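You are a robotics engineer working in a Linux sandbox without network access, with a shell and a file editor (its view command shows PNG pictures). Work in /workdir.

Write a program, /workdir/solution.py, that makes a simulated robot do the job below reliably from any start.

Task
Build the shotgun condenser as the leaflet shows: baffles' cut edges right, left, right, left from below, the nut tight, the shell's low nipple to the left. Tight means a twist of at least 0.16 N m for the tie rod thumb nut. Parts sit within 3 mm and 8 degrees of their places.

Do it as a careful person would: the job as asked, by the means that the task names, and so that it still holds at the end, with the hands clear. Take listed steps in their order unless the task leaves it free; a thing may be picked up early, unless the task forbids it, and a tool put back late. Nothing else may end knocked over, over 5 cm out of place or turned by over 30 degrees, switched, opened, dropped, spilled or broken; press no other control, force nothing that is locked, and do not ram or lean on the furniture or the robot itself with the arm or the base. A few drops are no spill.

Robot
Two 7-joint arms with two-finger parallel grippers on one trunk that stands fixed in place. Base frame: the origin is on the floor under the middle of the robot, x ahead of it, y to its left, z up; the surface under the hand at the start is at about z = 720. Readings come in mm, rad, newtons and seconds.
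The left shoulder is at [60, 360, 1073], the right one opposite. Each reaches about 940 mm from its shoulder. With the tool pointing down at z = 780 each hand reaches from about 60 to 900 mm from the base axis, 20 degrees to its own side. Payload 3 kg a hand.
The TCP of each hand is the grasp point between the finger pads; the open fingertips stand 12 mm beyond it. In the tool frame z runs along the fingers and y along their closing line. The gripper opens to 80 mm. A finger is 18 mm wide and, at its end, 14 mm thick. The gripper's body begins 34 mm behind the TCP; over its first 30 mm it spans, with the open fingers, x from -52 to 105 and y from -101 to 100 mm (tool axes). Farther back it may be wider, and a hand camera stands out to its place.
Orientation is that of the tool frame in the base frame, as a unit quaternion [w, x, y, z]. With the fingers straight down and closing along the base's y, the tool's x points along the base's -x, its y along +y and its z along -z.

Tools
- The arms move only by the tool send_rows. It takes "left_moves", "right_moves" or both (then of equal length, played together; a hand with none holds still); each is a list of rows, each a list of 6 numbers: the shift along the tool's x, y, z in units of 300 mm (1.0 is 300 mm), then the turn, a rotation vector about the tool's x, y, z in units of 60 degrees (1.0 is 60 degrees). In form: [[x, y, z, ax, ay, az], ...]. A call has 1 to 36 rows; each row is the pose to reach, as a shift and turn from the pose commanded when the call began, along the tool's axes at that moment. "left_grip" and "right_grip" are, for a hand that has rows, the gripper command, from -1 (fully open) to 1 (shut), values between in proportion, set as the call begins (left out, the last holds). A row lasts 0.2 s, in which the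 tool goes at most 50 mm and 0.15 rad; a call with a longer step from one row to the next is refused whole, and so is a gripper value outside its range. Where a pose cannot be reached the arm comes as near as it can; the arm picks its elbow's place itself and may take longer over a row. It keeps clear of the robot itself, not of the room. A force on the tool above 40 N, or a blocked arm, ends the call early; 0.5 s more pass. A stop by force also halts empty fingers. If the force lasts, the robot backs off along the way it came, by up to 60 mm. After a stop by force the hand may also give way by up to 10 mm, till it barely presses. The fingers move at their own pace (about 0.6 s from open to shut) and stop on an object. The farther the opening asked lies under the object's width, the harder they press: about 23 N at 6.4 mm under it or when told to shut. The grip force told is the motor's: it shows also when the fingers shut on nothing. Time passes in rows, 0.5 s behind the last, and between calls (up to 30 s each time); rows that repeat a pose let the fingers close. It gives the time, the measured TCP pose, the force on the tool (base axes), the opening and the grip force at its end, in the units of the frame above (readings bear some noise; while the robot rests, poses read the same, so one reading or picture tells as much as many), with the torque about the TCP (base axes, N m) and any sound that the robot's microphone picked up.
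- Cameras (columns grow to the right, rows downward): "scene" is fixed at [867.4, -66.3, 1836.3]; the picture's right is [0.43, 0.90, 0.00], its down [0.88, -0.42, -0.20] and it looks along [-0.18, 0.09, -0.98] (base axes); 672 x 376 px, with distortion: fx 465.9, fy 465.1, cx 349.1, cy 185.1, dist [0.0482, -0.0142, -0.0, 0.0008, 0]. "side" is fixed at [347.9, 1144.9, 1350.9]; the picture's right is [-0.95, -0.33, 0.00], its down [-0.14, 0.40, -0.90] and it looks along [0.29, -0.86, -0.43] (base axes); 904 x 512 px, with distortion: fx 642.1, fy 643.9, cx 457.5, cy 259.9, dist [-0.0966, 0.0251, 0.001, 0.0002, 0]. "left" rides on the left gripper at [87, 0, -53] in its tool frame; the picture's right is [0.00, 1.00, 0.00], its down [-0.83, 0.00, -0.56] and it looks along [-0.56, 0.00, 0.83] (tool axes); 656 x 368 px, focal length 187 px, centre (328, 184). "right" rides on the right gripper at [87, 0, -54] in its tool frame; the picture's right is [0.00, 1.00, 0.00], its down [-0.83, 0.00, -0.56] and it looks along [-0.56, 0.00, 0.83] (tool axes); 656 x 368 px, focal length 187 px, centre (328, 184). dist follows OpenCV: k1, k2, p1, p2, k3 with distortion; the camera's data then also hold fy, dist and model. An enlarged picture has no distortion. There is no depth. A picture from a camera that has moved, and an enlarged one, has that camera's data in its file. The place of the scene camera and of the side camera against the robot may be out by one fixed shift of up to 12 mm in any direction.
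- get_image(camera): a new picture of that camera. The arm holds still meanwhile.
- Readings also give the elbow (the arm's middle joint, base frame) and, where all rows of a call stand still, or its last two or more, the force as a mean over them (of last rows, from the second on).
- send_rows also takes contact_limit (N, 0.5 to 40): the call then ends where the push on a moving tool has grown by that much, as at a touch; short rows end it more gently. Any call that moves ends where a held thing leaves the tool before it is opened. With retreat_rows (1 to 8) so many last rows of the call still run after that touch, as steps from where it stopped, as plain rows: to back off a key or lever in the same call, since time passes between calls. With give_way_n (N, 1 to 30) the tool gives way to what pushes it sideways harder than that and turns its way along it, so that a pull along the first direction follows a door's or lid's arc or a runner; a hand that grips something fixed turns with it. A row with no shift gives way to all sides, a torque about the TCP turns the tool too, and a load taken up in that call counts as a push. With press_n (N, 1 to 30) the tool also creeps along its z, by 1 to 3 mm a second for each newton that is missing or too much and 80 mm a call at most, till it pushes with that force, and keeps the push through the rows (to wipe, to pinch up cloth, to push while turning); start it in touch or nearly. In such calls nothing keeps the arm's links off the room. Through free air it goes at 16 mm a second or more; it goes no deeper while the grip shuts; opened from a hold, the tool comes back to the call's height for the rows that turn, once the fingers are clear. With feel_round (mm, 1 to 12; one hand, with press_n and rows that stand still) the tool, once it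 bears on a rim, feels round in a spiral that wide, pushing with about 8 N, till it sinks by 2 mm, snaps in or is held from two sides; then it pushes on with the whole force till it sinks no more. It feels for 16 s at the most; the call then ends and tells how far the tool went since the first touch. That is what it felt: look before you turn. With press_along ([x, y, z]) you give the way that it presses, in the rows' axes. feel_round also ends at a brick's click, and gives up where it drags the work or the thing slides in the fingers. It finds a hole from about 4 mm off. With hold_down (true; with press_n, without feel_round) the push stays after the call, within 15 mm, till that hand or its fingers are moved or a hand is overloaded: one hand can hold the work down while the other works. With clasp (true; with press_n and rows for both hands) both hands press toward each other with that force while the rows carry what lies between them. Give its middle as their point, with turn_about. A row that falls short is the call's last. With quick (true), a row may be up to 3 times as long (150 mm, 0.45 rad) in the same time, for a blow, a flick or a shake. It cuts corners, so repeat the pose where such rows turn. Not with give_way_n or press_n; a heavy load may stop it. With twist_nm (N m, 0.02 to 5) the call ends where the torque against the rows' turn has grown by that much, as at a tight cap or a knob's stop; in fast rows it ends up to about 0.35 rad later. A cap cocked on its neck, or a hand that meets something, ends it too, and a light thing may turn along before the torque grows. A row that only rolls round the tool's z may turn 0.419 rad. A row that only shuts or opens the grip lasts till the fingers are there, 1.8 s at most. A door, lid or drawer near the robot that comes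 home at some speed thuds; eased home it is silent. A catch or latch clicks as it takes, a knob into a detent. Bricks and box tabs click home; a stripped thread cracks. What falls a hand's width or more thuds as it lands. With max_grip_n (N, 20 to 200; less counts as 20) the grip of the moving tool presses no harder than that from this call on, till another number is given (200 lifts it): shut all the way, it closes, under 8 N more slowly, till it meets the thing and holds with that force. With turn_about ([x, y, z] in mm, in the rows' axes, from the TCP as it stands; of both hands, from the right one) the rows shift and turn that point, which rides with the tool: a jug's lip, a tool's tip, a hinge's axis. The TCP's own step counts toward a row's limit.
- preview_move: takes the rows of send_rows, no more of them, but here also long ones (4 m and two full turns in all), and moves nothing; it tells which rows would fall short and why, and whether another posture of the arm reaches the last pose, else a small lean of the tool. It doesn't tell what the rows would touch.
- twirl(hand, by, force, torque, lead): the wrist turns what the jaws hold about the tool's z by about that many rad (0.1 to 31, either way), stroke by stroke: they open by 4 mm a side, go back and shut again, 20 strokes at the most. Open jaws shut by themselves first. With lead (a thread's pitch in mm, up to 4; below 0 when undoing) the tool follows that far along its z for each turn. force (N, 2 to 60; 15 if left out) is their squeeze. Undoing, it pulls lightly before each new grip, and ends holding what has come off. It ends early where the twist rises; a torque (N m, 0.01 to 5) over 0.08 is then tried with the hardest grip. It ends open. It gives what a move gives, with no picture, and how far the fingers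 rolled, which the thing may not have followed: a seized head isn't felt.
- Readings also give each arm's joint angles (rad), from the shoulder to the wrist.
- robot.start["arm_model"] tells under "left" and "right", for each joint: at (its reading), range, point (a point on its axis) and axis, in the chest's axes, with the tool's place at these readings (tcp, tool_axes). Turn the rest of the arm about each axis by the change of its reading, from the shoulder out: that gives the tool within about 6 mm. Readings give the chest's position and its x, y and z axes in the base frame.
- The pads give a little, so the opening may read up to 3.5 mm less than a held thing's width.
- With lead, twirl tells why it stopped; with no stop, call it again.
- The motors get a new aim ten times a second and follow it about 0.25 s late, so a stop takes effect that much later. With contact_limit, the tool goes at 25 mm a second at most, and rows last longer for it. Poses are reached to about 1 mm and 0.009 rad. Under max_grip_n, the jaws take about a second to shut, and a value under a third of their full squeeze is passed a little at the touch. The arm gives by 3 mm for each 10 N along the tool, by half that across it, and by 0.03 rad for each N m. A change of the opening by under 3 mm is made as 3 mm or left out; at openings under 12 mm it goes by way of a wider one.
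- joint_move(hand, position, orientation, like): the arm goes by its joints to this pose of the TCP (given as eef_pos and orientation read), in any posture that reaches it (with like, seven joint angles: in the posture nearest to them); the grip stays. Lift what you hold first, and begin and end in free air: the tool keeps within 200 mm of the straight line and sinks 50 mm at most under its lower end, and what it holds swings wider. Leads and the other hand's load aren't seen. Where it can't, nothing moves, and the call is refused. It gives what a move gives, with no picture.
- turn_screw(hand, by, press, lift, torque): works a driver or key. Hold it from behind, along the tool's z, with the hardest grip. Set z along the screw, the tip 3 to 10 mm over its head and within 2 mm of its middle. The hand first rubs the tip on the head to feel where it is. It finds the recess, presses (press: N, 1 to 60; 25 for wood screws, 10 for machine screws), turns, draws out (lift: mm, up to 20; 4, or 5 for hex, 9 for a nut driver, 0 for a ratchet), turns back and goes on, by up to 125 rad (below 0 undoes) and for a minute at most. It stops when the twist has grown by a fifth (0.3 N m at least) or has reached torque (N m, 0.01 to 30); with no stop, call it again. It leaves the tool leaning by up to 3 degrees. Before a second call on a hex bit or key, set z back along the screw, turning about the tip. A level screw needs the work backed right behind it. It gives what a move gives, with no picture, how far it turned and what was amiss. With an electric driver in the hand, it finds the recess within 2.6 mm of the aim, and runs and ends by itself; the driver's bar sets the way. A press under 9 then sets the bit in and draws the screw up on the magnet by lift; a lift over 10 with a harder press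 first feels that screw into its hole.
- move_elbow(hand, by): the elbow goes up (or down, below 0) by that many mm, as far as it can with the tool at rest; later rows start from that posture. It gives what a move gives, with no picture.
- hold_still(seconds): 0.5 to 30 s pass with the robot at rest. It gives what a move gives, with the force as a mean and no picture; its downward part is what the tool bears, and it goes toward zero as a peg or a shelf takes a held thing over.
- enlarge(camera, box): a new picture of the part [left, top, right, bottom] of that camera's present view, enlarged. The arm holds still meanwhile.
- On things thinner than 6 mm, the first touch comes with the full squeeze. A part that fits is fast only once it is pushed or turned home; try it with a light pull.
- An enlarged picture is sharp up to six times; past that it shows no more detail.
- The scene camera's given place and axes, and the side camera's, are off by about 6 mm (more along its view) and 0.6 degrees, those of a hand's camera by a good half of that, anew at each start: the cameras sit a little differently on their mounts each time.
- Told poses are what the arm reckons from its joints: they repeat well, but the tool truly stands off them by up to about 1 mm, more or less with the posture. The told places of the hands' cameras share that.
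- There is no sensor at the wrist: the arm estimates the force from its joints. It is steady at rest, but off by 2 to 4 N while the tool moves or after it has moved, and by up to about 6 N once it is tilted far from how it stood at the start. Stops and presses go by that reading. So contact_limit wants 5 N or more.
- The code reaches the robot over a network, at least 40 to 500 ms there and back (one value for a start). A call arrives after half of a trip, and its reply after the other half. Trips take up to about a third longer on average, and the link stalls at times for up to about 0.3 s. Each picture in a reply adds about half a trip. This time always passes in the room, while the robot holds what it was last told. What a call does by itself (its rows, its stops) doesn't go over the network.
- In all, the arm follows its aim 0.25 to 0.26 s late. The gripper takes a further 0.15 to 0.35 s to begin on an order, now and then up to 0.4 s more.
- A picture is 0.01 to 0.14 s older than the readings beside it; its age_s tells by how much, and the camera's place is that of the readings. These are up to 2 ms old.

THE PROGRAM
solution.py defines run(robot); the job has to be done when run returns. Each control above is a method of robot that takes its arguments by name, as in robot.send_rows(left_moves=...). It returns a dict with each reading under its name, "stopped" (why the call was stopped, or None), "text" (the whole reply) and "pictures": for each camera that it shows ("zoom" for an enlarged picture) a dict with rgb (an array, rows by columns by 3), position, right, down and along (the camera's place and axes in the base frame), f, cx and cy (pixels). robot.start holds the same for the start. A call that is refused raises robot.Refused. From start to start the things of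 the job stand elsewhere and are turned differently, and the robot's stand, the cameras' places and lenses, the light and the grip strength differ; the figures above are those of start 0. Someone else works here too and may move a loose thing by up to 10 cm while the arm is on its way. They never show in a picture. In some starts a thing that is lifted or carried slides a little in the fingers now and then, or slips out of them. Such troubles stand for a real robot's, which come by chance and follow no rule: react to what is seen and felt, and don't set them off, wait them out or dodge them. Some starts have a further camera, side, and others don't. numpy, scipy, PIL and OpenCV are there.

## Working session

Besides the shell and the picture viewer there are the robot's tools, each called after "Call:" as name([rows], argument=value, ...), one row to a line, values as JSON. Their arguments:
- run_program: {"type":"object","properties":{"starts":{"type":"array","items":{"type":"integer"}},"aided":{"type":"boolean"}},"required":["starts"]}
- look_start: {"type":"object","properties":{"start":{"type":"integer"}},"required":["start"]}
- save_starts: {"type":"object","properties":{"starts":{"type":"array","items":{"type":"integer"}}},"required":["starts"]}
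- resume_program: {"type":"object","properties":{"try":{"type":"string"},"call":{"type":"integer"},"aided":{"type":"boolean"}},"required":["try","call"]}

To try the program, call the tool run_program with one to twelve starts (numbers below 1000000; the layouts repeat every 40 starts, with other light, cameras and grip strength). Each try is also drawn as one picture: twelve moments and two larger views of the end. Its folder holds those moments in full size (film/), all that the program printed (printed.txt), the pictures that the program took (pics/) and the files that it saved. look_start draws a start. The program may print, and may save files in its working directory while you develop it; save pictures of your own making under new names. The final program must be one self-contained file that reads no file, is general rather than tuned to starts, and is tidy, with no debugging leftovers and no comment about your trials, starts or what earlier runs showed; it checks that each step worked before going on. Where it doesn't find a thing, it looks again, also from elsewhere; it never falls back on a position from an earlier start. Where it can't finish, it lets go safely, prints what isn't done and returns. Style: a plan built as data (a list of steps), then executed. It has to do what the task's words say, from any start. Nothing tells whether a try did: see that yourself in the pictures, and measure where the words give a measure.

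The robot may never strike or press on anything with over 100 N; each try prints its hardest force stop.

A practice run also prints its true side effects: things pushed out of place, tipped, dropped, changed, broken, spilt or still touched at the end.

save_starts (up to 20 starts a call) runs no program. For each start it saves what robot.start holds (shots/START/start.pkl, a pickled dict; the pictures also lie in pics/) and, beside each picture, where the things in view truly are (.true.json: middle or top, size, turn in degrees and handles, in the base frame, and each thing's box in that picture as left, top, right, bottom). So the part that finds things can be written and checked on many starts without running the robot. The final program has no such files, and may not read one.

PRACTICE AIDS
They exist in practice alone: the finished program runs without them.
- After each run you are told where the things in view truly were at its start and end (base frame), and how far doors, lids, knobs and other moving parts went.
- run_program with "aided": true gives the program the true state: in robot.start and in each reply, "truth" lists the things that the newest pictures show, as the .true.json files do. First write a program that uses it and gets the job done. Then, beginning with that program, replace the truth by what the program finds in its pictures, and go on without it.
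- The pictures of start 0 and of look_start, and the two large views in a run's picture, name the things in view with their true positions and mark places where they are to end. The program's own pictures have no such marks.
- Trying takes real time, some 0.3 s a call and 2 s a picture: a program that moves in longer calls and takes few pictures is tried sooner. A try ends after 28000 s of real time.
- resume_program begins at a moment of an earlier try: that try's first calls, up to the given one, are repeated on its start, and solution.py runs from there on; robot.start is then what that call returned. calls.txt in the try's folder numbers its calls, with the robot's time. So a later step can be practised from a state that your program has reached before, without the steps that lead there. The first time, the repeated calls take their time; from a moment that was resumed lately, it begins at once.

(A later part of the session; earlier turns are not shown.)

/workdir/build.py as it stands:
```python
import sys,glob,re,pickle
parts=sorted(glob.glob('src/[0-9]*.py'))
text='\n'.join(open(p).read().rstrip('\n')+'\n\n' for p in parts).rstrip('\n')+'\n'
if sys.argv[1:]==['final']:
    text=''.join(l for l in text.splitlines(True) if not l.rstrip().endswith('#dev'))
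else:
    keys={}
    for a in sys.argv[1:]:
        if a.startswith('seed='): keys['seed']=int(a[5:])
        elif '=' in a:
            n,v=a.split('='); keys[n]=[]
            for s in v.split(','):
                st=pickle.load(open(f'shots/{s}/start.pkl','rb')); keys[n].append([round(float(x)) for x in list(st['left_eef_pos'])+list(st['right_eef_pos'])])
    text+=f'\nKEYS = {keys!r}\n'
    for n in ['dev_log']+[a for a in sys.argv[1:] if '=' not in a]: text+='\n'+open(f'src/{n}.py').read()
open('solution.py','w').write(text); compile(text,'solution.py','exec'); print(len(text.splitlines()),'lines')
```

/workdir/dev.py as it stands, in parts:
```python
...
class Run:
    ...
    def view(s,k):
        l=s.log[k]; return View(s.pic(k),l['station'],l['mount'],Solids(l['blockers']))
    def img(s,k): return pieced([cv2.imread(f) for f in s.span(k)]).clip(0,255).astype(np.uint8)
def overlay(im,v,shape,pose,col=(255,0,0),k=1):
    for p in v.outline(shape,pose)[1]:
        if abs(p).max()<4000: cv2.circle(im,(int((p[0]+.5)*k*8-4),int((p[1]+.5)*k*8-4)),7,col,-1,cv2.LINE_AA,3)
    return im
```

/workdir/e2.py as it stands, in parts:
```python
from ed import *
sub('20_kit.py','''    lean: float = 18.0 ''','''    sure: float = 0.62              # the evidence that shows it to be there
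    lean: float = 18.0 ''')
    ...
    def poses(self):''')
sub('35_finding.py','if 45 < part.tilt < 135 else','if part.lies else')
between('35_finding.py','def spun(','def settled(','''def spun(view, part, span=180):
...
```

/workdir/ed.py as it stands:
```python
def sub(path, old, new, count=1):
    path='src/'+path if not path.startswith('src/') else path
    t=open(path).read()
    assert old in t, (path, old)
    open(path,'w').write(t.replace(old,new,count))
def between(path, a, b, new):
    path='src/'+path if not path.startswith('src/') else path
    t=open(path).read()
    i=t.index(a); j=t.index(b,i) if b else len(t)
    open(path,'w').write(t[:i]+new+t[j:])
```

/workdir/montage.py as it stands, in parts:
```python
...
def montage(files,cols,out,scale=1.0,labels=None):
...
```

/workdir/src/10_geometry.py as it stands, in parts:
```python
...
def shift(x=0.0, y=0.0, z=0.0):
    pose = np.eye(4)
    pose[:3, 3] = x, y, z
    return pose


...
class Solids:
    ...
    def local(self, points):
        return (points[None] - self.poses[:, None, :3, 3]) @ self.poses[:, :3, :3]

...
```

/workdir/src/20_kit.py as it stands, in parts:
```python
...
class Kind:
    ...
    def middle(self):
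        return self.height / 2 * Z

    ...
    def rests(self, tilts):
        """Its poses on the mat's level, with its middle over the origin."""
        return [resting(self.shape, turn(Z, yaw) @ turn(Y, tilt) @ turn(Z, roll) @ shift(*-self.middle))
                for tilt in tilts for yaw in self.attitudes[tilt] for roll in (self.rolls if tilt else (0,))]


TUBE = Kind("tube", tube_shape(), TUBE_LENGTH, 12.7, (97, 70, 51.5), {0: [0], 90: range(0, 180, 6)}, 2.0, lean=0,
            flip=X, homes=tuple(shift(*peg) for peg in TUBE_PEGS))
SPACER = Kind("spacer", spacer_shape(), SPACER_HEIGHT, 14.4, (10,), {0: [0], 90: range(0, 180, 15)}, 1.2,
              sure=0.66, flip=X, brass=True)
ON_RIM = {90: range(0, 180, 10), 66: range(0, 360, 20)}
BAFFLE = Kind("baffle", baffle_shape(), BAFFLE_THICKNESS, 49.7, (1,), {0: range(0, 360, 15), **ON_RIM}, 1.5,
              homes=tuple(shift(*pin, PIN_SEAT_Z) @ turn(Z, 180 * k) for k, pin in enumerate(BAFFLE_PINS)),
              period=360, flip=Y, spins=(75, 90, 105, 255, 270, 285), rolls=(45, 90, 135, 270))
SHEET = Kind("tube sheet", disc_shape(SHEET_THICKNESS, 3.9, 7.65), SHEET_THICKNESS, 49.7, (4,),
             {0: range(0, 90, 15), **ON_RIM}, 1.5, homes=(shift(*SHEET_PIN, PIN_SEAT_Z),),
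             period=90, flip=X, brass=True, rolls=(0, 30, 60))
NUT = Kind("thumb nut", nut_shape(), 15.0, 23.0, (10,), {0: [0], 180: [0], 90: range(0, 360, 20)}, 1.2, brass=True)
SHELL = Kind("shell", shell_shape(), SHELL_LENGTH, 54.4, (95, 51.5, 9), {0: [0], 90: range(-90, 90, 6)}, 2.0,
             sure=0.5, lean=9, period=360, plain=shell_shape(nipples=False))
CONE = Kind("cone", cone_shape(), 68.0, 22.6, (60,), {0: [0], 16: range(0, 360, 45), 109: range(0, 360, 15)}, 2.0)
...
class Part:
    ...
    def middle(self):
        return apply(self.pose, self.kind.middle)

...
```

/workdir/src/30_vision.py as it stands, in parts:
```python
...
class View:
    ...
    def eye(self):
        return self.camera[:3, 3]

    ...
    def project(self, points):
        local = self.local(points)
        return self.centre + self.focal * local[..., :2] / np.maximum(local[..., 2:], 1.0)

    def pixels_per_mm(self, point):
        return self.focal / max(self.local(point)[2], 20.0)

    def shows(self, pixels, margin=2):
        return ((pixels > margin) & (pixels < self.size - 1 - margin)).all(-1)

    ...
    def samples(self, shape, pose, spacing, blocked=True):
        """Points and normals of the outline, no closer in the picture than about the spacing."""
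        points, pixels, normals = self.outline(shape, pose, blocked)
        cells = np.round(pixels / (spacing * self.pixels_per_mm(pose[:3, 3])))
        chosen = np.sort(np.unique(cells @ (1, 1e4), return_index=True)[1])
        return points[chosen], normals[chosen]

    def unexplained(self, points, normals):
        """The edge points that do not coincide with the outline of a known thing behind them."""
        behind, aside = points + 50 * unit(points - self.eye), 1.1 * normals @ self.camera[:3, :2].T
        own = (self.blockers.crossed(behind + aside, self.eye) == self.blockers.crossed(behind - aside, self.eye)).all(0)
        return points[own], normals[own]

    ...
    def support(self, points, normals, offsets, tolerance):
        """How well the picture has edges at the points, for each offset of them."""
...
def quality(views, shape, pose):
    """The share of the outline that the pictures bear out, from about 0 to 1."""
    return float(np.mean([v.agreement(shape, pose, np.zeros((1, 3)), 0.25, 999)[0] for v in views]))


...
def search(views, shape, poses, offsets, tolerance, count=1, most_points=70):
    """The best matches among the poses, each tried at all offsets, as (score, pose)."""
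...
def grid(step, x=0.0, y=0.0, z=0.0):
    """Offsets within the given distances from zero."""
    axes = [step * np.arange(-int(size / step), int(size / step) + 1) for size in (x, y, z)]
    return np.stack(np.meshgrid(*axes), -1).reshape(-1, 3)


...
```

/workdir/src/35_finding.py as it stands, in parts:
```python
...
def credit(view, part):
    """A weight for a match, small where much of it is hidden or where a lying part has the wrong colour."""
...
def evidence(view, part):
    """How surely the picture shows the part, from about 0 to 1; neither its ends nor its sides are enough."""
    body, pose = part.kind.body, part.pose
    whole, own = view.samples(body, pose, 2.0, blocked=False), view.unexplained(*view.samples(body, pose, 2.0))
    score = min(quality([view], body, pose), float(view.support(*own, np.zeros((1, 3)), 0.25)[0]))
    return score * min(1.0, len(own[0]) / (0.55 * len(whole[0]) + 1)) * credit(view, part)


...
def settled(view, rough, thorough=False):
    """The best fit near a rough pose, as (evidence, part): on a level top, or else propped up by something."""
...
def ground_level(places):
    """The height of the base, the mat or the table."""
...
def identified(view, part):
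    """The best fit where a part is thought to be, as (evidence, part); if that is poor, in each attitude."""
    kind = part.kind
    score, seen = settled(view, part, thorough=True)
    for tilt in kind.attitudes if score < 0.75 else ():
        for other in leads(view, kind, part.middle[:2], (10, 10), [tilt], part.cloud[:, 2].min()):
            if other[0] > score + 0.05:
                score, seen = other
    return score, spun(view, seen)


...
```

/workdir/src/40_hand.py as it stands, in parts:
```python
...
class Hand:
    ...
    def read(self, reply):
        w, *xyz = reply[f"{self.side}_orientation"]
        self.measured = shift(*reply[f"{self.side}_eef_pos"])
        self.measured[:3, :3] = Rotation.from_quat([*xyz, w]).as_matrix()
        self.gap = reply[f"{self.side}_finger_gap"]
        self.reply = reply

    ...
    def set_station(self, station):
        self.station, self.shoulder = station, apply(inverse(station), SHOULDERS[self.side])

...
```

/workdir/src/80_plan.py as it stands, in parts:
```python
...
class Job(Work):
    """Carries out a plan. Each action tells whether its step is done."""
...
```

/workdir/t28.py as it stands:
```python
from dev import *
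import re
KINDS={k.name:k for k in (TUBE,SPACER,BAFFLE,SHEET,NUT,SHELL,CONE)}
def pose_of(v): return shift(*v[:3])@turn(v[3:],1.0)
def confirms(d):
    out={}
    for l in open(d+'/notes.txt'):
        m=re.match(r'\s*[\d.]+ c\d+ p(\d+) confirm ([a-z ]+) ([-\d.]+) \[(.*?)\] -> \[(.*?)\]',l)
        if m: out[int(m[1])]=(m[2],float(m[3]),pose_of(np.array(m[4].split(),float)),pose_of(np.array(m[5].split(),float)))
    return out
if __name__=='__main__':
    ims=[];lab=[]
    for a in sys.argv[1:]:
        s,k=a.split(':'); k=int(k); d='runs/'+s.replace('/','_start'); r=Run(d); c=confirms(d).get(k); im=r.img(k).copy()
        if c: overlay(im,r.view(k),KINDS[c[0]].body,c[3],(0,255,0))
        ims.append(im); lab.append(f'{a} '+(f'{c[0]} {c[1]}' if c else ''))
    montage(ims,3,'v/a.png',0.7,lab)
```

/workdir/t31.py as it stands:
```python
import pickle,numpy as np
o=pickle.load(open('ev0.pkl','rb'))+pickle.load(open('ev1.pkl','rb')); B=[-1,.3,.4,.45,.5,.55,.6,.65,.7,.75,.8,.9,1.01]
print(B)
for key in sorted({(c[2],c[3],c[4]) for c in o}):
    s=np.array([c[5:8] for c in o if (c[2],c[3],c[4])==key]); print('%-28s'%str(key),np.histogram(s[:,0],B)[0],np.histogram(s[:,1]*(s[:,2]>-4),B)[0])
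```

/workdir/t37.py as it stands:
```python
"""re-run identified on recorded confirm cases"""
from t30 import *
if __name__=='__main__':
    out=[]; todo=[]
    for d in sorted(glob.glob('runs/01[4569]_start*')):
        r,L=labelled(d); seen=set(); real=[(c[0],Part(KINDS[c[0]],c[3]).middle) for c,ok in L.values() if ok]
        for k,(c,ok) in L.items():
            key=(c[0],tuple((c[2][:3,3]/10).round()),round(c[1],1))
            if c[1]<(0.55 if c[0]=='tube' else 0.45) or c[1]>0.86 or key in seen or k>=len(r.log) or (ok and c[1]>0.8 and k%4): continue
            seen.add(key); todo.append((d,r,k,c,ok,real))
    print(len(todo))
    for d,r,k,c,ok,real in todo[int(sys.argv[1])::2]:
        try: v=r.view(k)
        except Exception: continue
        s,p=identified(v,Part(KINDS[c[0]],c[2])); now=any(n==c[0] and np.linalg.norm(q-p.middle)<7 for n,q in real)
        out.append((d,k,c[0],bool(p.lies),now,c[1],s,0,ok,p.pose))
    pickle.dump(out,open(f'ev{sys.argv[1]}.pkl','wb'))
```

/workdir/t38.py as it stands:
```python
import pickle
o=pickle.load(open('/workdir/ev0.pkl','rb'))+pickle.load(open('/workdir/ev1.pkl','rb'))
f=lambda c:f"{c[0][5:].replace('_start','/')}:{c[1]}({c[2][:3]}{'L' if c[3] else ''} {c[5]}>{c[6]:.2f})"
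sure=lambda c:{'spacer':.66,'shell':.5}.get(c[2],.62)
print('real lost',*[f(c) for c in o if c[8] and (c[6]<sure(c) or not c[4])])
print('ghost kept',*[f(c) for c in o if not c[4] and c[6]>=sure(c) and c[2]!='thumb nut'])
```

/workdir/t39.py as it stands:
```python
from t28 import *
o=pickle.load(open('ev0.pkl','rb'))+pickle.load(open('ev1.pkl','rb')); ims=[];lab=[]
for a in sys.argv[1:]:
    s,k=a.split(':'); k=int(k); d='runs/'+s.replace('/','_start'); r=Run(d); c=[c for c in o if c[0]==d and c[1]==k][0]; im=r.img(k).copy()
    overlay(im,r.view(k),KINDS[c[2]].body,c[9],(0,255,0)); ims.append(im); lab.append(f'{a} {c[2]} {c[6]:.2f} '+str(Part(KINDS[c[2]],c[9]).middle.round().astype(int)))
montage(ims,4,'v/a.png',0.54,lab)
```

```bash
cd /workdir && while pgrep -f t37.py >/dev/null; do sleep 5; done; cat o1.txt o2.txt; python3 t31.py; python3 t38.py
```

```text
845
845
[-1, 0.3, 0.4, 0.45, 0.5, 0.55, 0.6, 0.65, 0.7, 0.75, 0.8, 0.9, 1.01]
('baffle', False, False)     [0 0 0 1 1 1 0 0 0 0 0 0] [0 0 0 1 0 1 0 0 0 0 1 0]
('baffle', False, True)      [ 0  0  0  2  1  4  1  3  8 62 36  0] [ 1  0  0  0  0  0  3  2 12 67 29  3]
('baffle', True, False)      [0 0 0 0 0 0 0 0 0 1 0 0] [0 0 0 0 1 0 0 0 0 0 0 0]
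('cone', False, True)        [ 0  0  0  0  0  0  0  0 13 16 18  0] [ 0  0  0  0  0  0  0  0 18 12 17  0]
('cone', True, False)        [0 0 0 1 0 0 0 0 0 0 0 0] [0 1 0 0 0 0 0 0 0 0 0 0]
('shell', False, False)      [0 0 0 1 0 0 0 0 0 0 0 0] [0 1 0 0 0 0 0 0 0 0 0 0]
('shell', False, True)       [ 0  0  0  0  1  1  2  6 17 28 11  0] [ 0  0  0  0  1  0  1  4 20 30 10  0]
('shell', True, False)       [0 0 0 0 1 1 0 0 0 0 0 0] [0 0 0 0 1 1 0 0 0 0 0 0]
('shell', True, True)        [0 0 0 0 0 1 5 5 8 4 2 0] [0 0 0 0 0 1 4 5 8 6 1 0]
('spacer', False, False)     [ 0  0  0 30 18 21  5  1  0  0  1  0] [31 11 12  7  3  7  3  1  0  0  1  0]
('spacer', False, True)      [ 0  0  0  0  2  0  1  1  0  1 22  0] [ 0  0  0  0  2  0  1  1  1  3 19  0]
('spacer', True, False)      [ 0  0  0 21 14  9 16 10 25 24 13  0] [114   8   1   0   1   0   0   0   3   1   4   0]
('spacer', True, True)       [0 0 0 0 1 0 2 4 2 6 1 0] [0 0 1 0 0 0 0 6 1 6 2 0]
('thumb nut', False, False)  [ 0  0  0  0  0  0  1  1  0  2 10  0] [2 0 0 0 0 0 0 0 0 7 5 0]
('thumb nut', False, True)   [ 0  0  0  0  0  0  1  3  1  5 30  0] [ 0  0  0  0  0  0  1  3  2  7 27  0]
('thumb nut', True, False)   [0 0 0 5 1 2 1 0 0 0 0 0] [9 0 0 0 0 0 0 0 0 0 0 0]
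('tube', False, False)       [ 0  0  0  0  0 19 15  9  9  8  7  0] [7 8 2 7 4 9 5 6 9 8 2 0]
('tube', False, True)        [ 0  0  0  0  0  0  1  1  6 24 48  0] [ 2  1  1  1  0  0  0  1  6 26 42  0]
('tube', True, False)        [ 0  0  0  0  0 35 13 13  5  6  1  0] [ 2  6  4  7 11 17  5 10  8  2  1  0]
('tube', True, True)         [ 0  0  0  0  0  1 11 14  5 10  3  0] [ 0  0  0  1  1  1  4 14  4 15  4  0]
('tube sheet', False, False) [0 0 0 2 0 1 0 0 0 0 0 0] [3 0 0 0 0 0 0 0 0 0 0 0]
('tube sheet', False, True)  [0 0 0 0 0 0 0 0 0 0 1 0] [0 0 0 0 0 0 0 0 0 0 0 1]
real lost 014/2:62(tub 0.61>0.30) 014/7:55(tubL 0.61>0.62) 014/7:177(bafL 0.79>0.51) 015/2:150(baf 0.77>0.27) 019/2:64(tub 0.78>0.42) 019/2:123(spa 0.61>0.61) 019/2:272(tubL 0.62>0.50) 019/2:442(tub 0.7>0.49) 014/3:54(tub 0.77>0.31) 014/6:80(tubL 0.61>0.61) 015/2:63(spa 0.51>0.51) 016/10:133(baf 0.46>0.61) 019/2:90(tub 0.79>0.27) 019/2:132(spa 0.54>0.54)
ghost kept 014/14:114(baf 0.52>0.85) 014/2:129(tubL 0.73>0.70) 014/2:559(tub 0.85>0.74) 014/2:841(tubL 0.68>0.62) 014/2:1146(tub 0.58>0.65) 014/2:1323(tubL 0.75>0.71) 014/3:151(tub 0.76>0.73) 014/3:195(tubL 0.61>0.70) 014/3:275(tubL 0.79>0.79) 014/3:687(tub 0.64>0.66) 014/3:936(tubL 0.82>0.81) 014/7:152(spa 0.66>0.66) 015/3:72(tub 0.58>0.79) 015/3:167(tub 0.55>0.78) 015/3:370(tub 0.8>0.80) 015/6:146(spaL 0.81>0.81) 015/6:149(spaL 0.83>0.83) 015/7:291(spaL 0.6>0.71) 016/2:88(tubL 0.58>0.73) 016/27:249(sheL 0.52>0.51) 019/2:87(tub 0.63>0.62) 019/2:355(tubL 0.65>0.65) 019/2:386(tubL 0.64>0.66) 019/2:414(tub 0.83>0.83) 019/2:416(tub 0.72>0.73) 019/2:428(tub 0.75>0.74) 019/2:433(tub 0.67>0.67) 019/2:440(tub 0.68>0.77) 019/9:74(tub 0.66>0.65) 014/2:114(tub 0.61>0.71) 014/2:219(tub 0.69>0.65) 014/2:240(tubL 0.55>0.70) 014/2:1101(tubL 0.76>0.73) 014/3:73(tub 0.82>0.74)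 014/3:115(tubL 0.66>0.68) 014/3:121(tubL 0.66>0.67) 014/3:140(tubL 0.68>0.71) 014/3:164(tubL 0.68>0.68) 014/3:242(tubL 0.69>0.70) 014/3:318(tubL 0.71>0.73) 014/3:851(tub 0.72>0.76) 015/3:91(tub 0.82>0.76) 015/3:126(tub 0.62>0.66) 015/3:176(tub 0.77>0.83) 015/3:221(tub 0.68>0.66) 015/3:360(tub 0.56>0.77) 015/6:130(spaL 0.49>0.74) 015/6:133(spaL 0.5>0.75) 015/6:142(spaL 0.85>0.85) 015/6:150(spaL 0.81>0.81) 015/7:167(spaL 0.55>0.71) 016/27:248(sheL 0.57>0.56) 019/2:158(tub 0.75>0.74) 019/2:310(tub 0.78>0.78) 019/2:349(tubL 0.69>0.75) 019/2:356(tubL 0.66>0.66) 019/2:368(tubL 0.75>0.71) 019/2:385(tubL 0.66>0.67) 019/2:393(tub 0.77>0.73) 019/2:415(tub 0.72>0.71) 019/2:426(tubL 0.69>0.73) 019/2:432(tub 0.7>0.70) 019/2:441(tubL 0.66>0.67) 019/7:57(spa 0.86>0.86)
```

```bash
cd /workdir && python3 t39.py 014/2:62 015/2:150 019/2:64 014/3:54 019/2:90 014/7:177 014/14:114 016/10:133 019/2:414 019/2:416 019/2:428 019/2:440 019/2:158 019/2:310 019/2:393 019/2:87 019/9:74 014/2:559 014/3:151 015/3:72 015/3:167 015/3:370 015/3:176 015/3:360
```

```text
(no output)
```

View /workdir/v/a.png

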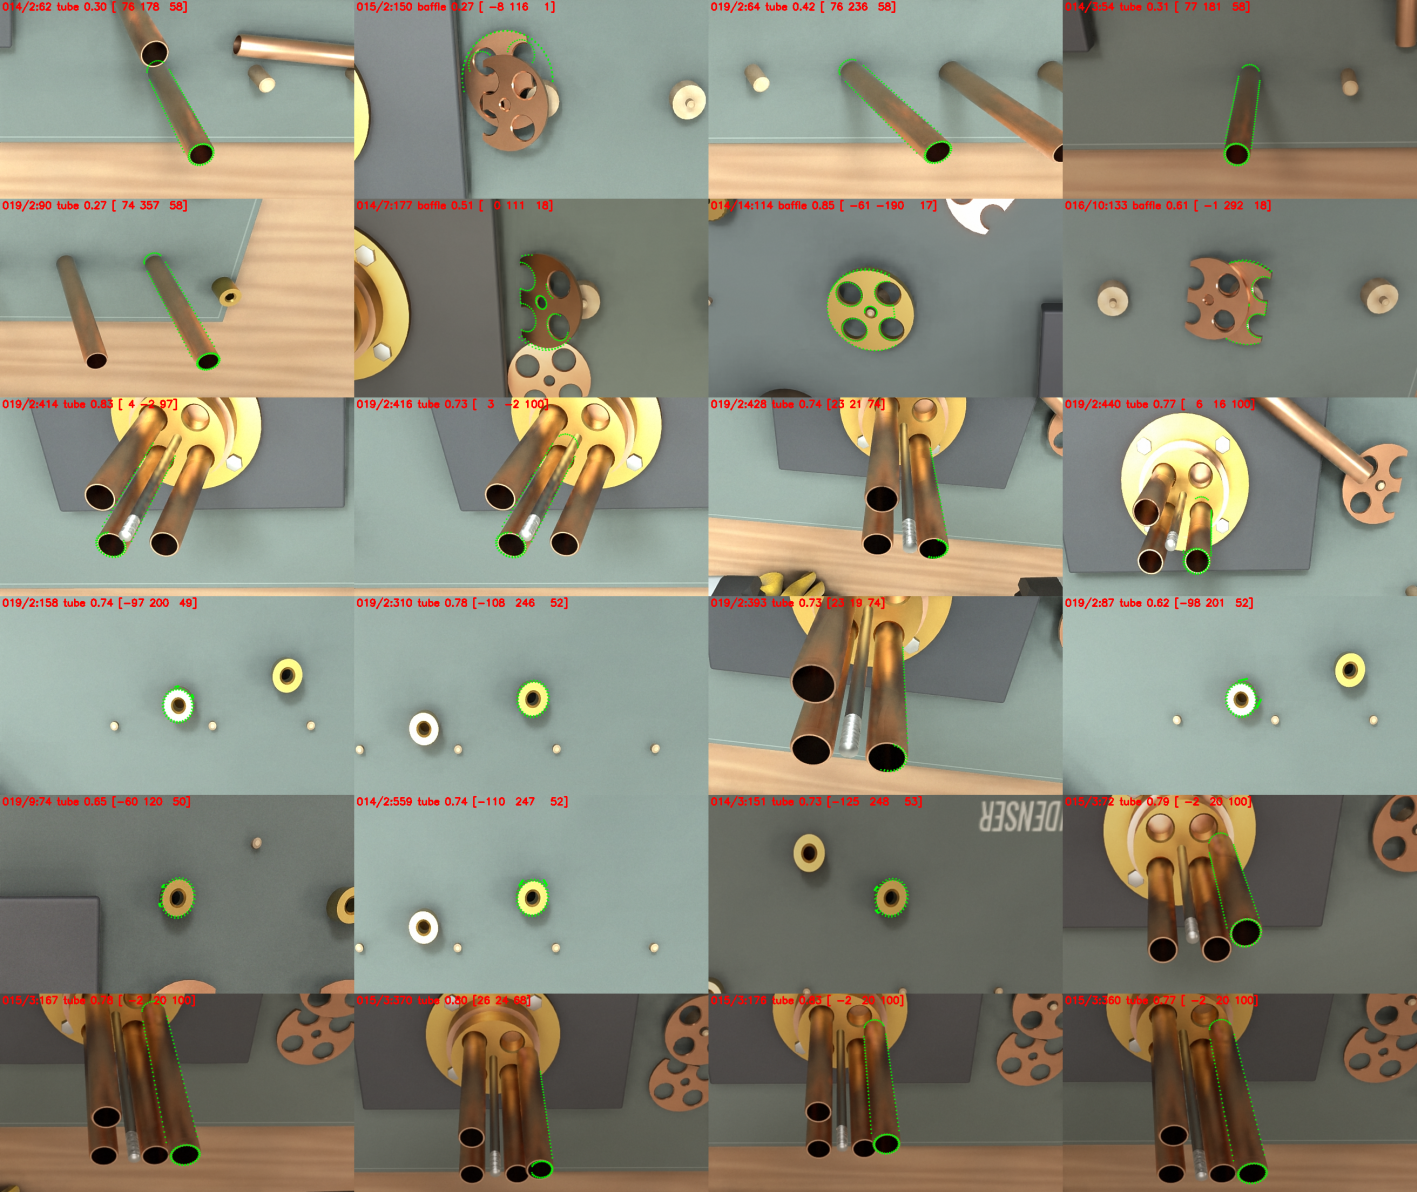

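```bash
cd /workdir && cat > t48.py <<'EOF'
from t28 import *
def parts(v,p):
    body,pose=p.kind.body,p.pose; whole=v.samples(body,pose,2.0,False); shown=v.samples(body,pose,2.0); own=v.unexplained(*shown); z=np.zeros((1,3))
    return f'ev {evidence(v,p):.2f} q {quality([v],body,pose):.2f} sup {v.support(*shown,z,.25)[0]:.2f}/{v.support(*own,z,.25)[0]:.2f} n {len(whole[0])}/{len(shown[0])}/{len(own[0])} cr {credit(v,p):.2f} mid {p.middle.round()} tilt {p.tilt:.0f}'
ims=[];lab=[]
for a in sys.argv[1:]:
    s,k=a.split(':'); k=int(k); d='runs/'+s.replace('/','_start'); r=Run(d); c=confirms(d)[k]; v=r.view(k); K=KINDS[c[0]]
    t=time.time(); sc,p=identified(v,Part(K,c[2]))
    print(a,c[1],round(time.time()-t,1),'\n  old',parts(v,Part(K,c[3])),'\n  new',parts(v,p))
    im=r.img(k).copy(); overlay(im,v,K.body,c[3],(0,0,255)); overlay(im,v,K.body,p.pose,(0,255,0)); ims.append(im); lab.append(a)
montage(ims,3,'v/a.png',0.7,lab)
EOF
python3 t48.py 014/7:177 015/2:150 016/10:133 019/2:414 019/2:416 019/2:428 019/2:440 019/2:377 019/2:272
```

```text
014/7:177 0.79 18.2 
  old ev 0.79 q 0.80 sup 0.81/0.79 n 157/141/108 cr 1.00 mid [  1. 112.   8.] tilt 28 
  new ev 0.51 q 0.58 sup 0.54/0.51 n 139/97/77 cr 1.00 mid [ -0. 111.  18.] tilt 54
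015/2:150 0.77 25.5 
  old ev 0.40 q 0.77 sup 0.74/0.74 n 149/45/45 cr 1.00 mid [ -9. 117.   1.] tilt 0 
  new ev 0.27 q 0.33 sup 0.33/0.35 n 155/73/70 cr 1.00 mid [ -8. 116.   1.] tilt 0
016/10:133 0.46 33.6 
  old ev 0.47 q 0.47 sup 0.48/0.48 n 150/134/129 cr 1.00 mid [  0. 292.  17.] tilt 0 
  new ev 0.61 q 0.79 sup 0.80/0.80 n 146/64/63 cr 0.99 mid [ -1. 292.  18.] tilt 32
019/2:414 0.83 2.1 
  old ev 0.81 q 0.85 sup 0.83/0.81 n 91/80/72 cr 1.00 mid [ 4. -2. 97.] tilt 1 
  new ev 0.83 q 0.85 sup 0.83/0.83 n 90/78/70 cr 1.00 mid [ 4. -2. 97.] tilt 0
019/2:416 0.72 2.2 
  old ev 0.73 q 0.73 sup 0.71/0.73 n 92/92/86 cr 1.00 mid [  3.  -2. 100.] tilt 0 
  new ev 0.71 q 0.71 sup 0.69/0.72 n 94/93/86 cr 1.00 mid [  3.  -2. 100.] tilt 0
019/2:428 0.75 1.3 
  old ev 0.73 q 0.92 sup 0.96/0.96 n 101/46/45 cr 1.00 mid [23. 21. 74.] tilt 0 
  new ev 0.74 q 0.92 sup 0.96/0.96 n 100/46/45 cr 1.00 mid [23. 21. 74.] tilt 0
019/2:440 0.68 1.3 
  old ev 0.64 q 0.69 sup 0.66/0.64 n 68/53/48 cr 1.00 mid [  6.  16. 100.] tilt 0 
  new ev 0.77 q 0.83 sup 0.76/0.77 n 71/56/49 cr 1.00 mid [  6.  16. 100.] tilt 0
019/2:377 0.74 1.2 
  old ev 0.34 q 0.77 sup 0.75/0.60 n 95/68/30 cr 1.00 mid [-3.  6. 96.] tilt 7 
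  new ev 0.19 q 0.55 sup 0.61/0.34 n 92/62/29 cr 1.00 mid [ -1.   7. 100.] tilt 0
019/2:272 0.62 2.9 
  old ev 0.61 q 0.61 sup 0.81/0.80 n 78/76/71 cr 1.00 mid [-25. 104.  20.] tilt 90 
  new ev 0.50 q 0.50 sup 0.62/0.64 n 79/79/71 cr 1.00 mid [-27. 104.  23.] tilt 90
```

View /workdir/v/a.png

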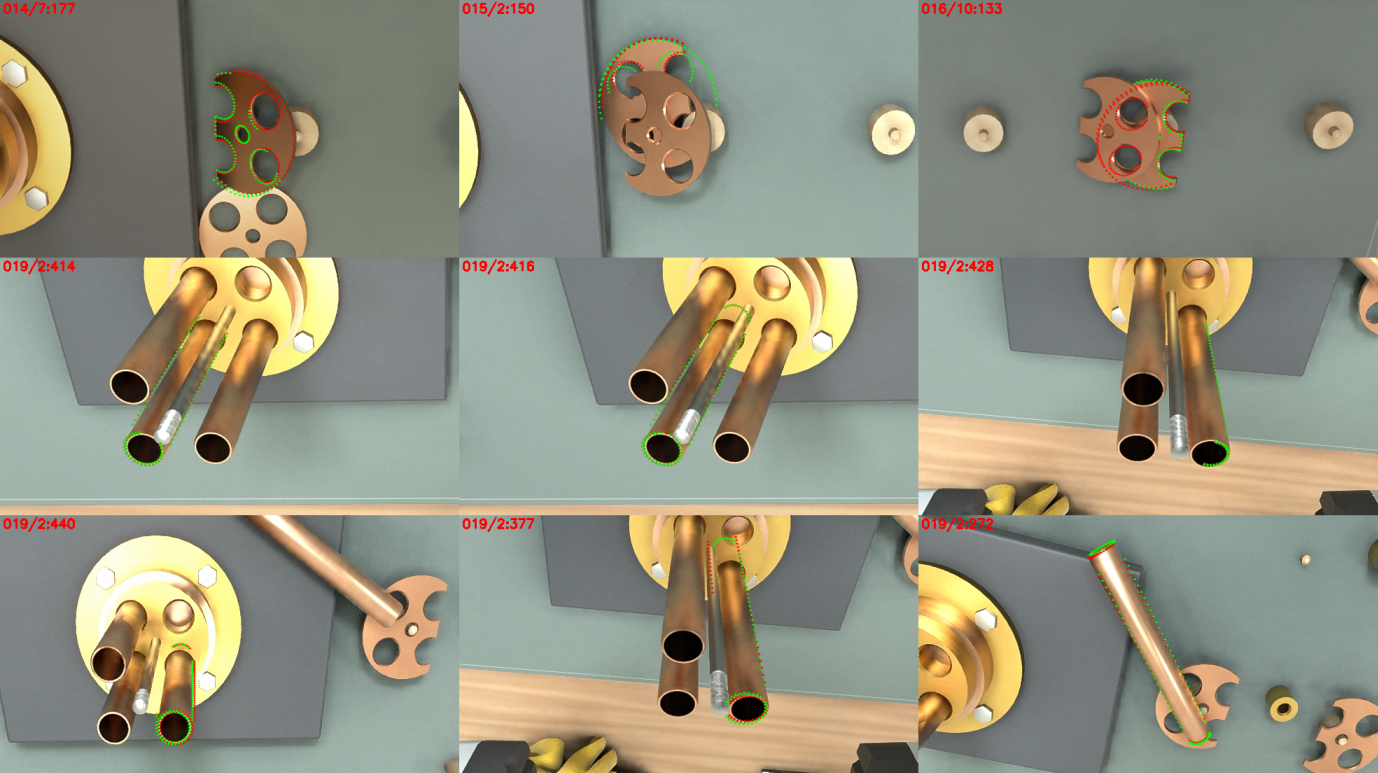

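```bash
cd /workdir && python3 - <<'EOF'
from ed import *
sub('35_finding.py','''    for tilt in kind.attitudes if score < 0.75 else ():
''','''    tilts = [0] if kind.is_flat and not part.lies else kind.attitudes
    for tilt in tilts if score < 0.75 else ():
''')
sub('30_vision.py','1.1 * normals','1.5 * normals')
EOF
cat > src/resume.py <<'EOF'
KINDS_BY_NAME = {k.name: k for k in (TUBE, SPACER, BAFFLE, SHEET, NUT, SHELL, CONE)}
RESUME = open("/workdir/resume.txt").read().split()
_init = Job.__init__
def _resumed(self, robot, plan):
    now = robot.start; first = pickle.load(open(f"/workdir/shots/{int(RESUME[0].split('start')[1]) % 40}/start.pkl", "rb"))
    robot.start = first; _init(self, robot, plan); robot.start = now
    S = pickle.load(open(f"/workdir/runs/{RESUME[0]}/states.pkl", "rb"))[int(RESUME[1])]
    now = robot.hold_still(seconds=0.5)
    for k, h in S["hands"].items():
        hand = self.hands[k]; hand.set_station(h["station"]); hand.mount, hand.calibrated, hand.camera_in_tool = h["mount"], h["calibrated"], h["camera_in_tool"]
        hand.read(now); hand.aim = hand.measured
    self.hand = self.hands[S["side"]]
    self.loose = [Part(KINDS_BY_NAME[n], p) for n, p in S["loose"]]; self.built = [Part(KINDS_BY_NAME[n], p) for n, p in S["built"]]
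    while self.to_do[0].name != S["step"]: self.to_do.pop(0)
    if len(RESUME) > 2: del self.to_do[int(RESUME[2]):]
    robot.start = first
Job.__init__ = _resumed
EOF
echo "019_start7 446 5" > resume.txt; python3 build.py resume; sed -n 444,448p runs/019_start7/calls.txt; python3 -c "
import pickle; S=pickle.load(open('runs/019_start7/states.pkl','rb')); print({k:v['step'] for k,v in S.items()}); print([(n,p[:3,3].round()) for n,p in S[446]['loose']])"
```

```text
2218 lines
444 801.9 s enlarge
445 802.2 s enlarge
446 802.5 s enlarge
447 805.1 s send_rows
448 805.3 s enlarge
{0: 'look over the right side', 43: 'look over the left side', 77: 'tube 1', 107: 'tube 2', 127: 'tube 3', 178: 'tube 4', 202: 'spacer 1', 218: 'baffle 1, cut edge right', 236: 'spacer 2', 252: 'baffle 2, cut edge left', 351: 'spacer 3', 400: 'baffle 3, cut edge right', 425: 'spacer 4', 446: 'baffle 4, cut edge left'}
[('tube sheet', array([ -59., -190.,   12.])), ('shell', array([ 176., -309.,  -12.])), ('cone', array([ 145., -399.,   -5.])), ('thumb nut', array([ -62., -386.,    0.])), ('spacer', array([ 67., 426., -12.]))]
```

Call:
resume_program(try="019_start7", call=446)

```text
start 7: the program ran to its end; ended at 5851 s after 599 calls; force stops 0; side effects: none; picture: runs/020_start7/film.png
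truly, at the start (base frame, mm): vapour tube middle [715.0, 215.0, 783.0], turned -90.0 degrees; vapour tube middle [715.0, 155.0, 783.0], turned -90.0 degrees; vapour tube middle [715.0, 95.0, 783.0], turned -90.0 degrees; vapour tube middle [715.0, 35.0, 783.0], turned -90.0 degrees; brass spacer middle [570.0, 262.0, 739.0], turned 69.0 degrees; cut baffle middle [635.0, 236.0, 745.0], turned -90.0 degrees; brass spacer middle [698.0, 274.0, 739.0], turned -158.0 degrees; cut baffle middle [635.0, 145.0, 745.0], turned 90.0 degrees; brass spacer middle [545.0, 295.0, 727.0], turned -37.0 degrees; cut baffle middle [635.0, 76.0, 745.0], turned -90.0 degrees; brass spacer middle [555.0, 69.0, 739.0], turned -90.0 degrees; cut baffle middle [635.0, -15.0, 745.0], turned 90.0 degrees; brass spacer middle [560.0, 31.0, 739.0], turned 39.0 degrees; brass tube sheet middle [575.0, -335.0, 747.0], turned -90.0 degrees; condenser shell middle [809.0, -454.0, 772.0], turned -165.0 degrees; inlet cone middle [788.0, -546.0, 760.0], turned -82.0 degrees
truly, at the end (base frame, mm): vapour tube middle [646.0, -156.0, 819.0], turned -120.0 degrees; vapour tube middle [646.0, -134.0, 819.0], turned 164.0 degrees; vapour tube middle [624.0, -156.0, 819.0], turned -45.0 degrees; vapour tube middle [624.0, -134.0, 819.0], turned -33.0 degrees; brass spacer middle [635.0, -145.0, 805.0], turned 81.0 degrees; cut baffle middle [635.0, -150.0, 813.0], turned 89.0 degrees; brass spacer middle [698.0, 274.0, 739.0], turned -158.0 degrees; cut baffle middle [683.0, 150.0, 751.0], turned -3.0 degrees; brass spacer middle [635.0, -145.0, 840.0], turned 69.0 degrees; cut baffle middle [635.0, -139.0, 796.0], turned -92.0 degrees; brass spacer middle [635.0, -145.0, 787.0], turned -70.0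 degrees; cut baffle middle [635.0, -139.0, 831.0], turned -90.0 degrees; brass spacer middle [635.0, -144.0, 822.0], turned 36.0 degrees; brass tube sheet middle [575.0, -335.0, 747.0], turned -90.0 degrees; condenser shell middle [809.0, -454.0, 772.0], turned -165.0 degrees; inlet cone middle [788.0, -546.0, 760.0], turned -82.0 degrees
baffle 4, cut edge left: the baffle is no longer where it was
baffle 4, cut edge left: the baffle is no longer where it was
baffle 4, cut edge left: no baffle is to be seen
baffle 4, cut edge left: the baffle is no longer where it was
baffle 4, cut edge left: no baffle is to be seen
Not done: baffle 4, cut edge left, spacer 5, tube sheet, thumb nut on the rod, thumb nut tight
```

```bash
cd /workdir; grep -v -e TILES -e ' base ' -e ' fits ' runs/020_start7/notes.txt | grep -v "confirm baffle -*0\.[0-3]" | cut -c1-230 | awk 'NR<75'; grep wall runs/020_start7/notes.txt
```

```text
 803.8 c1 p-1 DEV {'inject': False, 'high': False, 'unwind': False}
 803.8 c1 p-1 STEP baffle 4, cut edge left
 803.8 c1 p-1 wall 661.99 cpu 0.73
 806.1 c3 p-1 TOLD enlarge ['6.00 times; it has an f, cx and cy of its own']
 806.1 c15 p12 leads baffle [0] []
 806.1 c15 p12 leads baffle [90, 66] [(np.float64(0.39), [118, 330, 11])]
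 869.0 c18 p14 confirm spacer 0.88 [67.4 426.4 -12.0 0.0 -0.0 0.0] -> [61.0 418.7 0.0 0.0 -0.0 -0.0]
 869.0 c18 p14 REVIEW moved []
 871.5 c32 p27 leads baffle [0] []
 871.5 c32 p27 leads baffle [90, 66] [(np.float64(0.47), [-137, 425, 23]), (np.float64(0.46), [-100, 425, 23]), (np.float64(0.45), [-136, 425, 23]), (np.float64(0.44), [-136, 425, 23]), (np.float64(0.44), [-113, 421, 23]), (np.flo
 871.5 c38 p33 confirm baffle 0.4 [-91.2 421.8 22.3 36.3 -71.0 109.5] -> [-74.2 426.7 22.7 63.5 -23.0 39.0]
1030.1 c54 p48 leads baffle [0] []
1030.1 c54 p48 leads baffle [90, 66] [(np.float64(0.75), [47, 294, 25]), (np.float64(0.39), [154, 243, 10]), (np.float64(0.38), [157, 271, 11])]
1030.1 c55 p49 confirm baffle 0.76 [47.0 292.8 24.8 18.9 -117.4 -117.4] -> [47.0 292.9 24.8 18.9 -117.4 -117.4]
1030.1 c56 p50 confirm baffle 0.4 [152.7 242.9 9.3 -82.5 30.0 -131.7] -> [149.3 237.5 10.6 -70.8 37.6 -110.9]
1030.1 c57 p51 confirm baffle 0.45 [155.9 270.9 10.6 -92.8 18.2 -145.3] -> [157.7 264.1 10.3 -78.6 15.9 -139.4]
1149.4 c61 p53 confirm baffle 0.62 [47.0 292.9 24.8 18.9 -117.4 -117.4] -> [47.3 293.7 24.8 18.8 -117.4 -117.4]
1149.4 c61 p53 choose 110.35 left [47.3 293.7 24.8 18.8 -117.4 -117.4] pick [-72.00 -45.00 15.00] hold [-2.30 8.50 5.60] 45 open 61.7 drop [-75.00 45.00 -0.00] [0.00 0.00 125.00] seat 0
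1173.9 c63 p54 MISHAP the baffle is no longer where it was
1196.4 c73 p61 leads baffle [0] []
1196.4 c73 p61 leads baffle [90, 66] [(np.float64(0.41), [186, 440, 11])]
1196.4 c74 p62 confirm baffle 0.41 [184.6 440.1 10.6 61.3 41.2 85.7] -> [182.3 428.8 10.6 41.4 55.6 57.1]
1257.1 c76 p63 confirm spacer 0.93 [61.0 418.7 0.0 0.0 -0.0 -0.0] -> [60.8 419.6 0.0 0.0 -0.0 -0.0]
1257.1 c76 p63 REVIEW moved []
1259.7 c84 p70 leads baffle [0] []
1259.7 c84 p70 leads baffle [90, 66] [(np.float64(0.59), [46, 294, 25]), (np.float64(0.52), [46, 293, 25]), (np.float64(0.52), [46, 293, 25]), (np.float64(0.49), [46, 293, 25]), (np.float64(0.45), [165, 297, 11]), (np.float64(0.44
1259.7 c85 p71 confirm baffle 0.77 [46.2 292.4 24.8 18.9 -117.4 -117.4] -> [46.4 292.6 24.8 18.9 -117.4 -117.4]
1259.7 c86 p72 confirm baffle 0.77 [46.3 292.3 24.8 18.9 -117.4 -117.4] -> [46.4 292.6 24.8 18.9 -117.4 -117.4]
1259.7 c87 p73 confirm baffle 0.76 [46.3 292.3 24.8 18.9 -117.4 -117.4] -> [46.4 292.6 24.8 18.9 -117.4 -117.4]
1259.7 c88 p74 confirm baffle 0.77 [46.4 292.2 24.8 24.4 -116.6 -117.8] -> [46.1 294.1 27.0 18.6 -117.5 -117.3]
1415.8 c96 p80 confirm baffle 0.62 [46.4 292.6 24.8 18.9 -117.4 -117.4] -> [47.2 294.1 25.7 18.7 -117.1 -117.6]
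1455.2 c100 p82 confirm baffle 0.6 [46.4 292.6 24.8 18.9 -117.4 -117.4] -> [47.4 293.6 24.8 19.0 -117.3 -117.3]
1496.5 c104 p84 confirm baffle 0.63 [46.1 294.1 27.0 18.6 -117.5 -117.3] -> [47.2 294.2 25.8 18.8 -117.1 -117.6]
1496.5 c104 p84 choose 107.92 left [47.2 294.2 25.8 18.8 -117.1 -117.6] pick [-72.00 -45.00 15.00] hold [-2.30 8.50 5.60] 45 open 61.7 drop [-75.00 45.00 -0.00] [0.00 0.00 125.00] seat 0
1521.7 c106 p85 MISHAP the baffle is no longer where it was
1542.1 c116 p92 leads baffle [0] []
1542.1 c116 p92 leads baffle [90, 66] [(np.float64(0.45), [177, 384, 11])]
1542.1 c117 p93 confirm baffle 0.4 [175.7 384.3 10.7 78.8 26.2 119.7] -> [175.9 379.4 10.7 38.2 57.0 51.5]
1600.2 c119 p94 confirm spacer 0.94 [60.8 419.6 0.0 0.0 -0.0 -0.0] -> [60.8 419.2 0.0 0.0 -0.0 -0.0]
1600.2 c119 p94 REVIEW moved []
1602.7 c127 p101 leads baffle [0] []
1602.7 c127 p101 leads baffle [90, 66] [(np.float64(0.57), [46, 293, 25]), (np.float64(0.53), [46, 293, 25]), (np.float64(0.49), [164, 231, 0]), (np.float64(0.47), [185, 452, 11]), (np.float64(0.46), [185, 452, 11]), (np.float64(0
1602.7 c131 p105 confirm baffle 0.4 [161.7 279.4 10.7 56.4 45.7 79.1] -> [161.4 276.7 10.7 56.3 45.8 79.3]
1602.7 c133 p107 confirm baffle 0.43 [164.0 286.9 10.6 67.3 35.3 95.4] -> [165.2 279.9 10.7 79.9 11.4 112.7]
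1771.3 c147 p120 leads baffle [0] []
1771.3 c147 p120 leads baffle [90, 66] [(np.float64(0.41), [157, 235, 11]), (np.float64(0.4), [156, 225, 11]), (np.float64(0.39), [157, 233, 11])]
1771.3 c149 p122 confirm baffle 0.41 [154.5 225.3 10.7 90.0 -1.4 136.5] -> [155.0 229.5 10.7 92.8 -4.9 142.2]
1880.8 c158 p130 leads baffle [0] []
1880.8 c158 p130 leads baffle [90, 66] [(np.float64(0.59), [47, 295, 25]), (np.float64(0.58), [47, 295, 25]), (np.float64(0.55), [47, 295, 25]), (np.float64(0.42), [164, 292, 11]), (np.float64(0.4), [154, 205, 11]), (np.float64(0.
2007.0 c176 p147 leads baffle [0] []
2007.0 c176 p147 leads baffle [90, 66] [(np.float64(0.65), [46, 295, 26]), (np.float64(0.47), [-105, 425, 23]), (np.float64(0.46), [-137, 425, 23]), (np.float64(0.45), [-90, 421, 23]), (np.float64(0.44), [-117, 425, 23]), (np.floa
2007.0 c177 p148 confirm baffle 0.4 [-104.6 426.6 22.7 61.1 -28.9 40.2] -> [-104.7 426.5 22.7 64.2 -19.5 33.9]
2007.0 c180 p151 confirm baffle 0.4 [-117.2 426.4 22.3 55.5 40.7 -52.6] -> [-125.6 426.3 21.8 60.0 32.2 -45.5]
2172.0 c197 p167 leads baffle [0] []
2172.0 c197 p167 leads baffle [90, 66] [(np.float64(0.75), [47, 294, 25]), (np.float64(0.41), [161, 317, 11]), (np.float64(0.38), [158, 271, 9])]
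2265.6 c207 p176 leads baffle [0] []
2265.6 c207 p176 leads baffle [90, 66] [(np.float64(0.38), [-41, -4, 47])]
2326.6 c213 p181 leads baffle [0] []
2326.6 c213 p181 leads baffle [90, 66] [(np.float64(0.43), [238, -25, 11])]
2384.6 c218 p185 leads baffle [0] []
2384.6 c218 p185 leads baffle [90, 66] [(np.float64(0.42), [-120, 430, 11]), (np.float64(0.42), [-146, 422, 13]), (np.float64(0.41), [-112, 430, 11]), (np.float64(0.41), [-44, 422, 0]), (np.float64(0.41), [-92, 430, 11]), (np.floa
2384.6 c220 p187 confirm baffle 0.41 [-146.0 421.0 12.8 -48.8 -96.5 -98.7] -> [-147.9 422.1 12.8 -49.3 -93.0 -92.0]
2583.5 c232 p197 leads baffle [0] []
2583.5 c232 p197 leads baffle [90, 66] []
2617.8 c241 p205 leads baffle [0] []
2617.8 c241 p205 leads baffle [90, 66] [(np.float64(0.6), [-58, -190, 23])]
2617.8 c242 p206 confirm baffle 0.87 [-57.4 -189.0 22.0 -70.1 -66.7 149.0] -> [-58.7 -190.0 16.0 0.0 -0.0 1.6]
2684.7 c250 p213 leads baffle [0] []
2684.7 c250 p213 leads baffle [90, 66] []
2723.0 c255 p217 leads baffle [0] []
2723.0 c255 p217 leads baffle [90, 66] []
2760.5 c260 p220 leads baffle [0] []
2760.5 c260 p220 leads baffle [90, 66] []
2796.2 c266 p224 leads baffle [0] []
 803.8 c1 p-1 wall 661.99 cpu 0.73
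```

```bash
cd /workdir && python3 - <<'EOF'
from ed import *
sub('20_kit.py','ON_RIM = {90: range(0, 180, 10), 66: range(0, 360, 20)}\n','')
sub('20_kit.py','{0: range(0, 360, 15), **ON_RIM}, 1.5,\n              homes','\n              {0: range(0, 360, 15), 90: range(0, 180, 12)}, 1.5,\n              homes')
sub('20_kit.py','(1,), \n','(1,),\n')
sub('20_kit.py','{0: range(0, 90, 15), **ON_RIM}','{0: range(0, 90, 15), 90: range(0, 180, 12)}')
sub('20_kit.py','rolls=(45, 90, 135, 270)','rolls=(90, 270)')
sub('20_kit.py','rolls=(0, 30, 60)','rolls=(0, 45)')
EOF
cat > t49.py <<'EOF'
from t28 import *
import cProfile,pstats
r=Run('runs/020_start7'); P=np.array([47,294,25.])
seen=set()
for k in range(0,210):
    v=r.view(k)
    if not(v.shows(v.project(P[None]),40)[0] and v.local(P)[2]>50) or v.pixels_per_mm(P)>4: continue
    key=tuple((v.eye/20).round())
    if key in seen: continue
    seen.add(key); t=time.time(); kind=BAFFLE
    place=P[:2]+(13,-17); offsets=grid(1.5,51.5,51.5); offsets[:,2]=ground_level(offsets[:,:2]+place)
    M=search([v],kind.body,[shift(*place)@x for x in kind.rests([90])],offsets,1.5,count=4); t1=time.time()-t
    M=[(s,Part(kind,p)) for s,p in M]; M=[(s,p) for s,p in M[:200] if credit(v,p)>0.75]
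    true=[round(s,2) for s,p in M if np.linalg.norm(p.middle-P)<6][:2]; false=[round(s,2) for s,p in M if np.linalg.norm(p.middle-P)>15][:3]
    t=time.time(); s,p=settled(v,M[0][1]); print(k,round(v.pixels_per_mm(P),1),v.eye.round(),true,false,'search',round(t1,2),'settle',round(time.time()-t,2),round(s,2))
EOF
timeout 200 python3 t49.py; python3 t28.py 020/7:53 020/7:54 020/7:82
```

```text
12 2.9 [-135.  217.  350.] [] [0.3, 0.27, 0.22] search 0.38 settle 1.58 0.24
27 2.5 [-106.  456.  312.] [0.59, 0.4] [0.33, 0.3, 0.26] search 0.36 settle 1.61 0.67
48 2.5 [-175.  -23.  309.] [0.66, 0.46] [0.41, 0.41, 0.4] search 0.35 settle 1.09 0.75
61 2.4 [-38. 298. 352.] [] [0.22, 0.15, 0.12] search 0.25 settle 1.07 0.06
71 2.5 [ -6. 537. 312.] [0.51, 0.45] [0.35, 0.35, 0.34] search 0.25 settle 1.13 0.54
120 2.9 [-134.  216.  352.] [] [0.32, 0.28, 0.26] search 0.25 settle 1.31 0.13
130 2.6 [-78.  57. 311.] [0.53, 0.43] [0.39, 0.37, 0.35] search 0.26 settle 1.2 0.64
```

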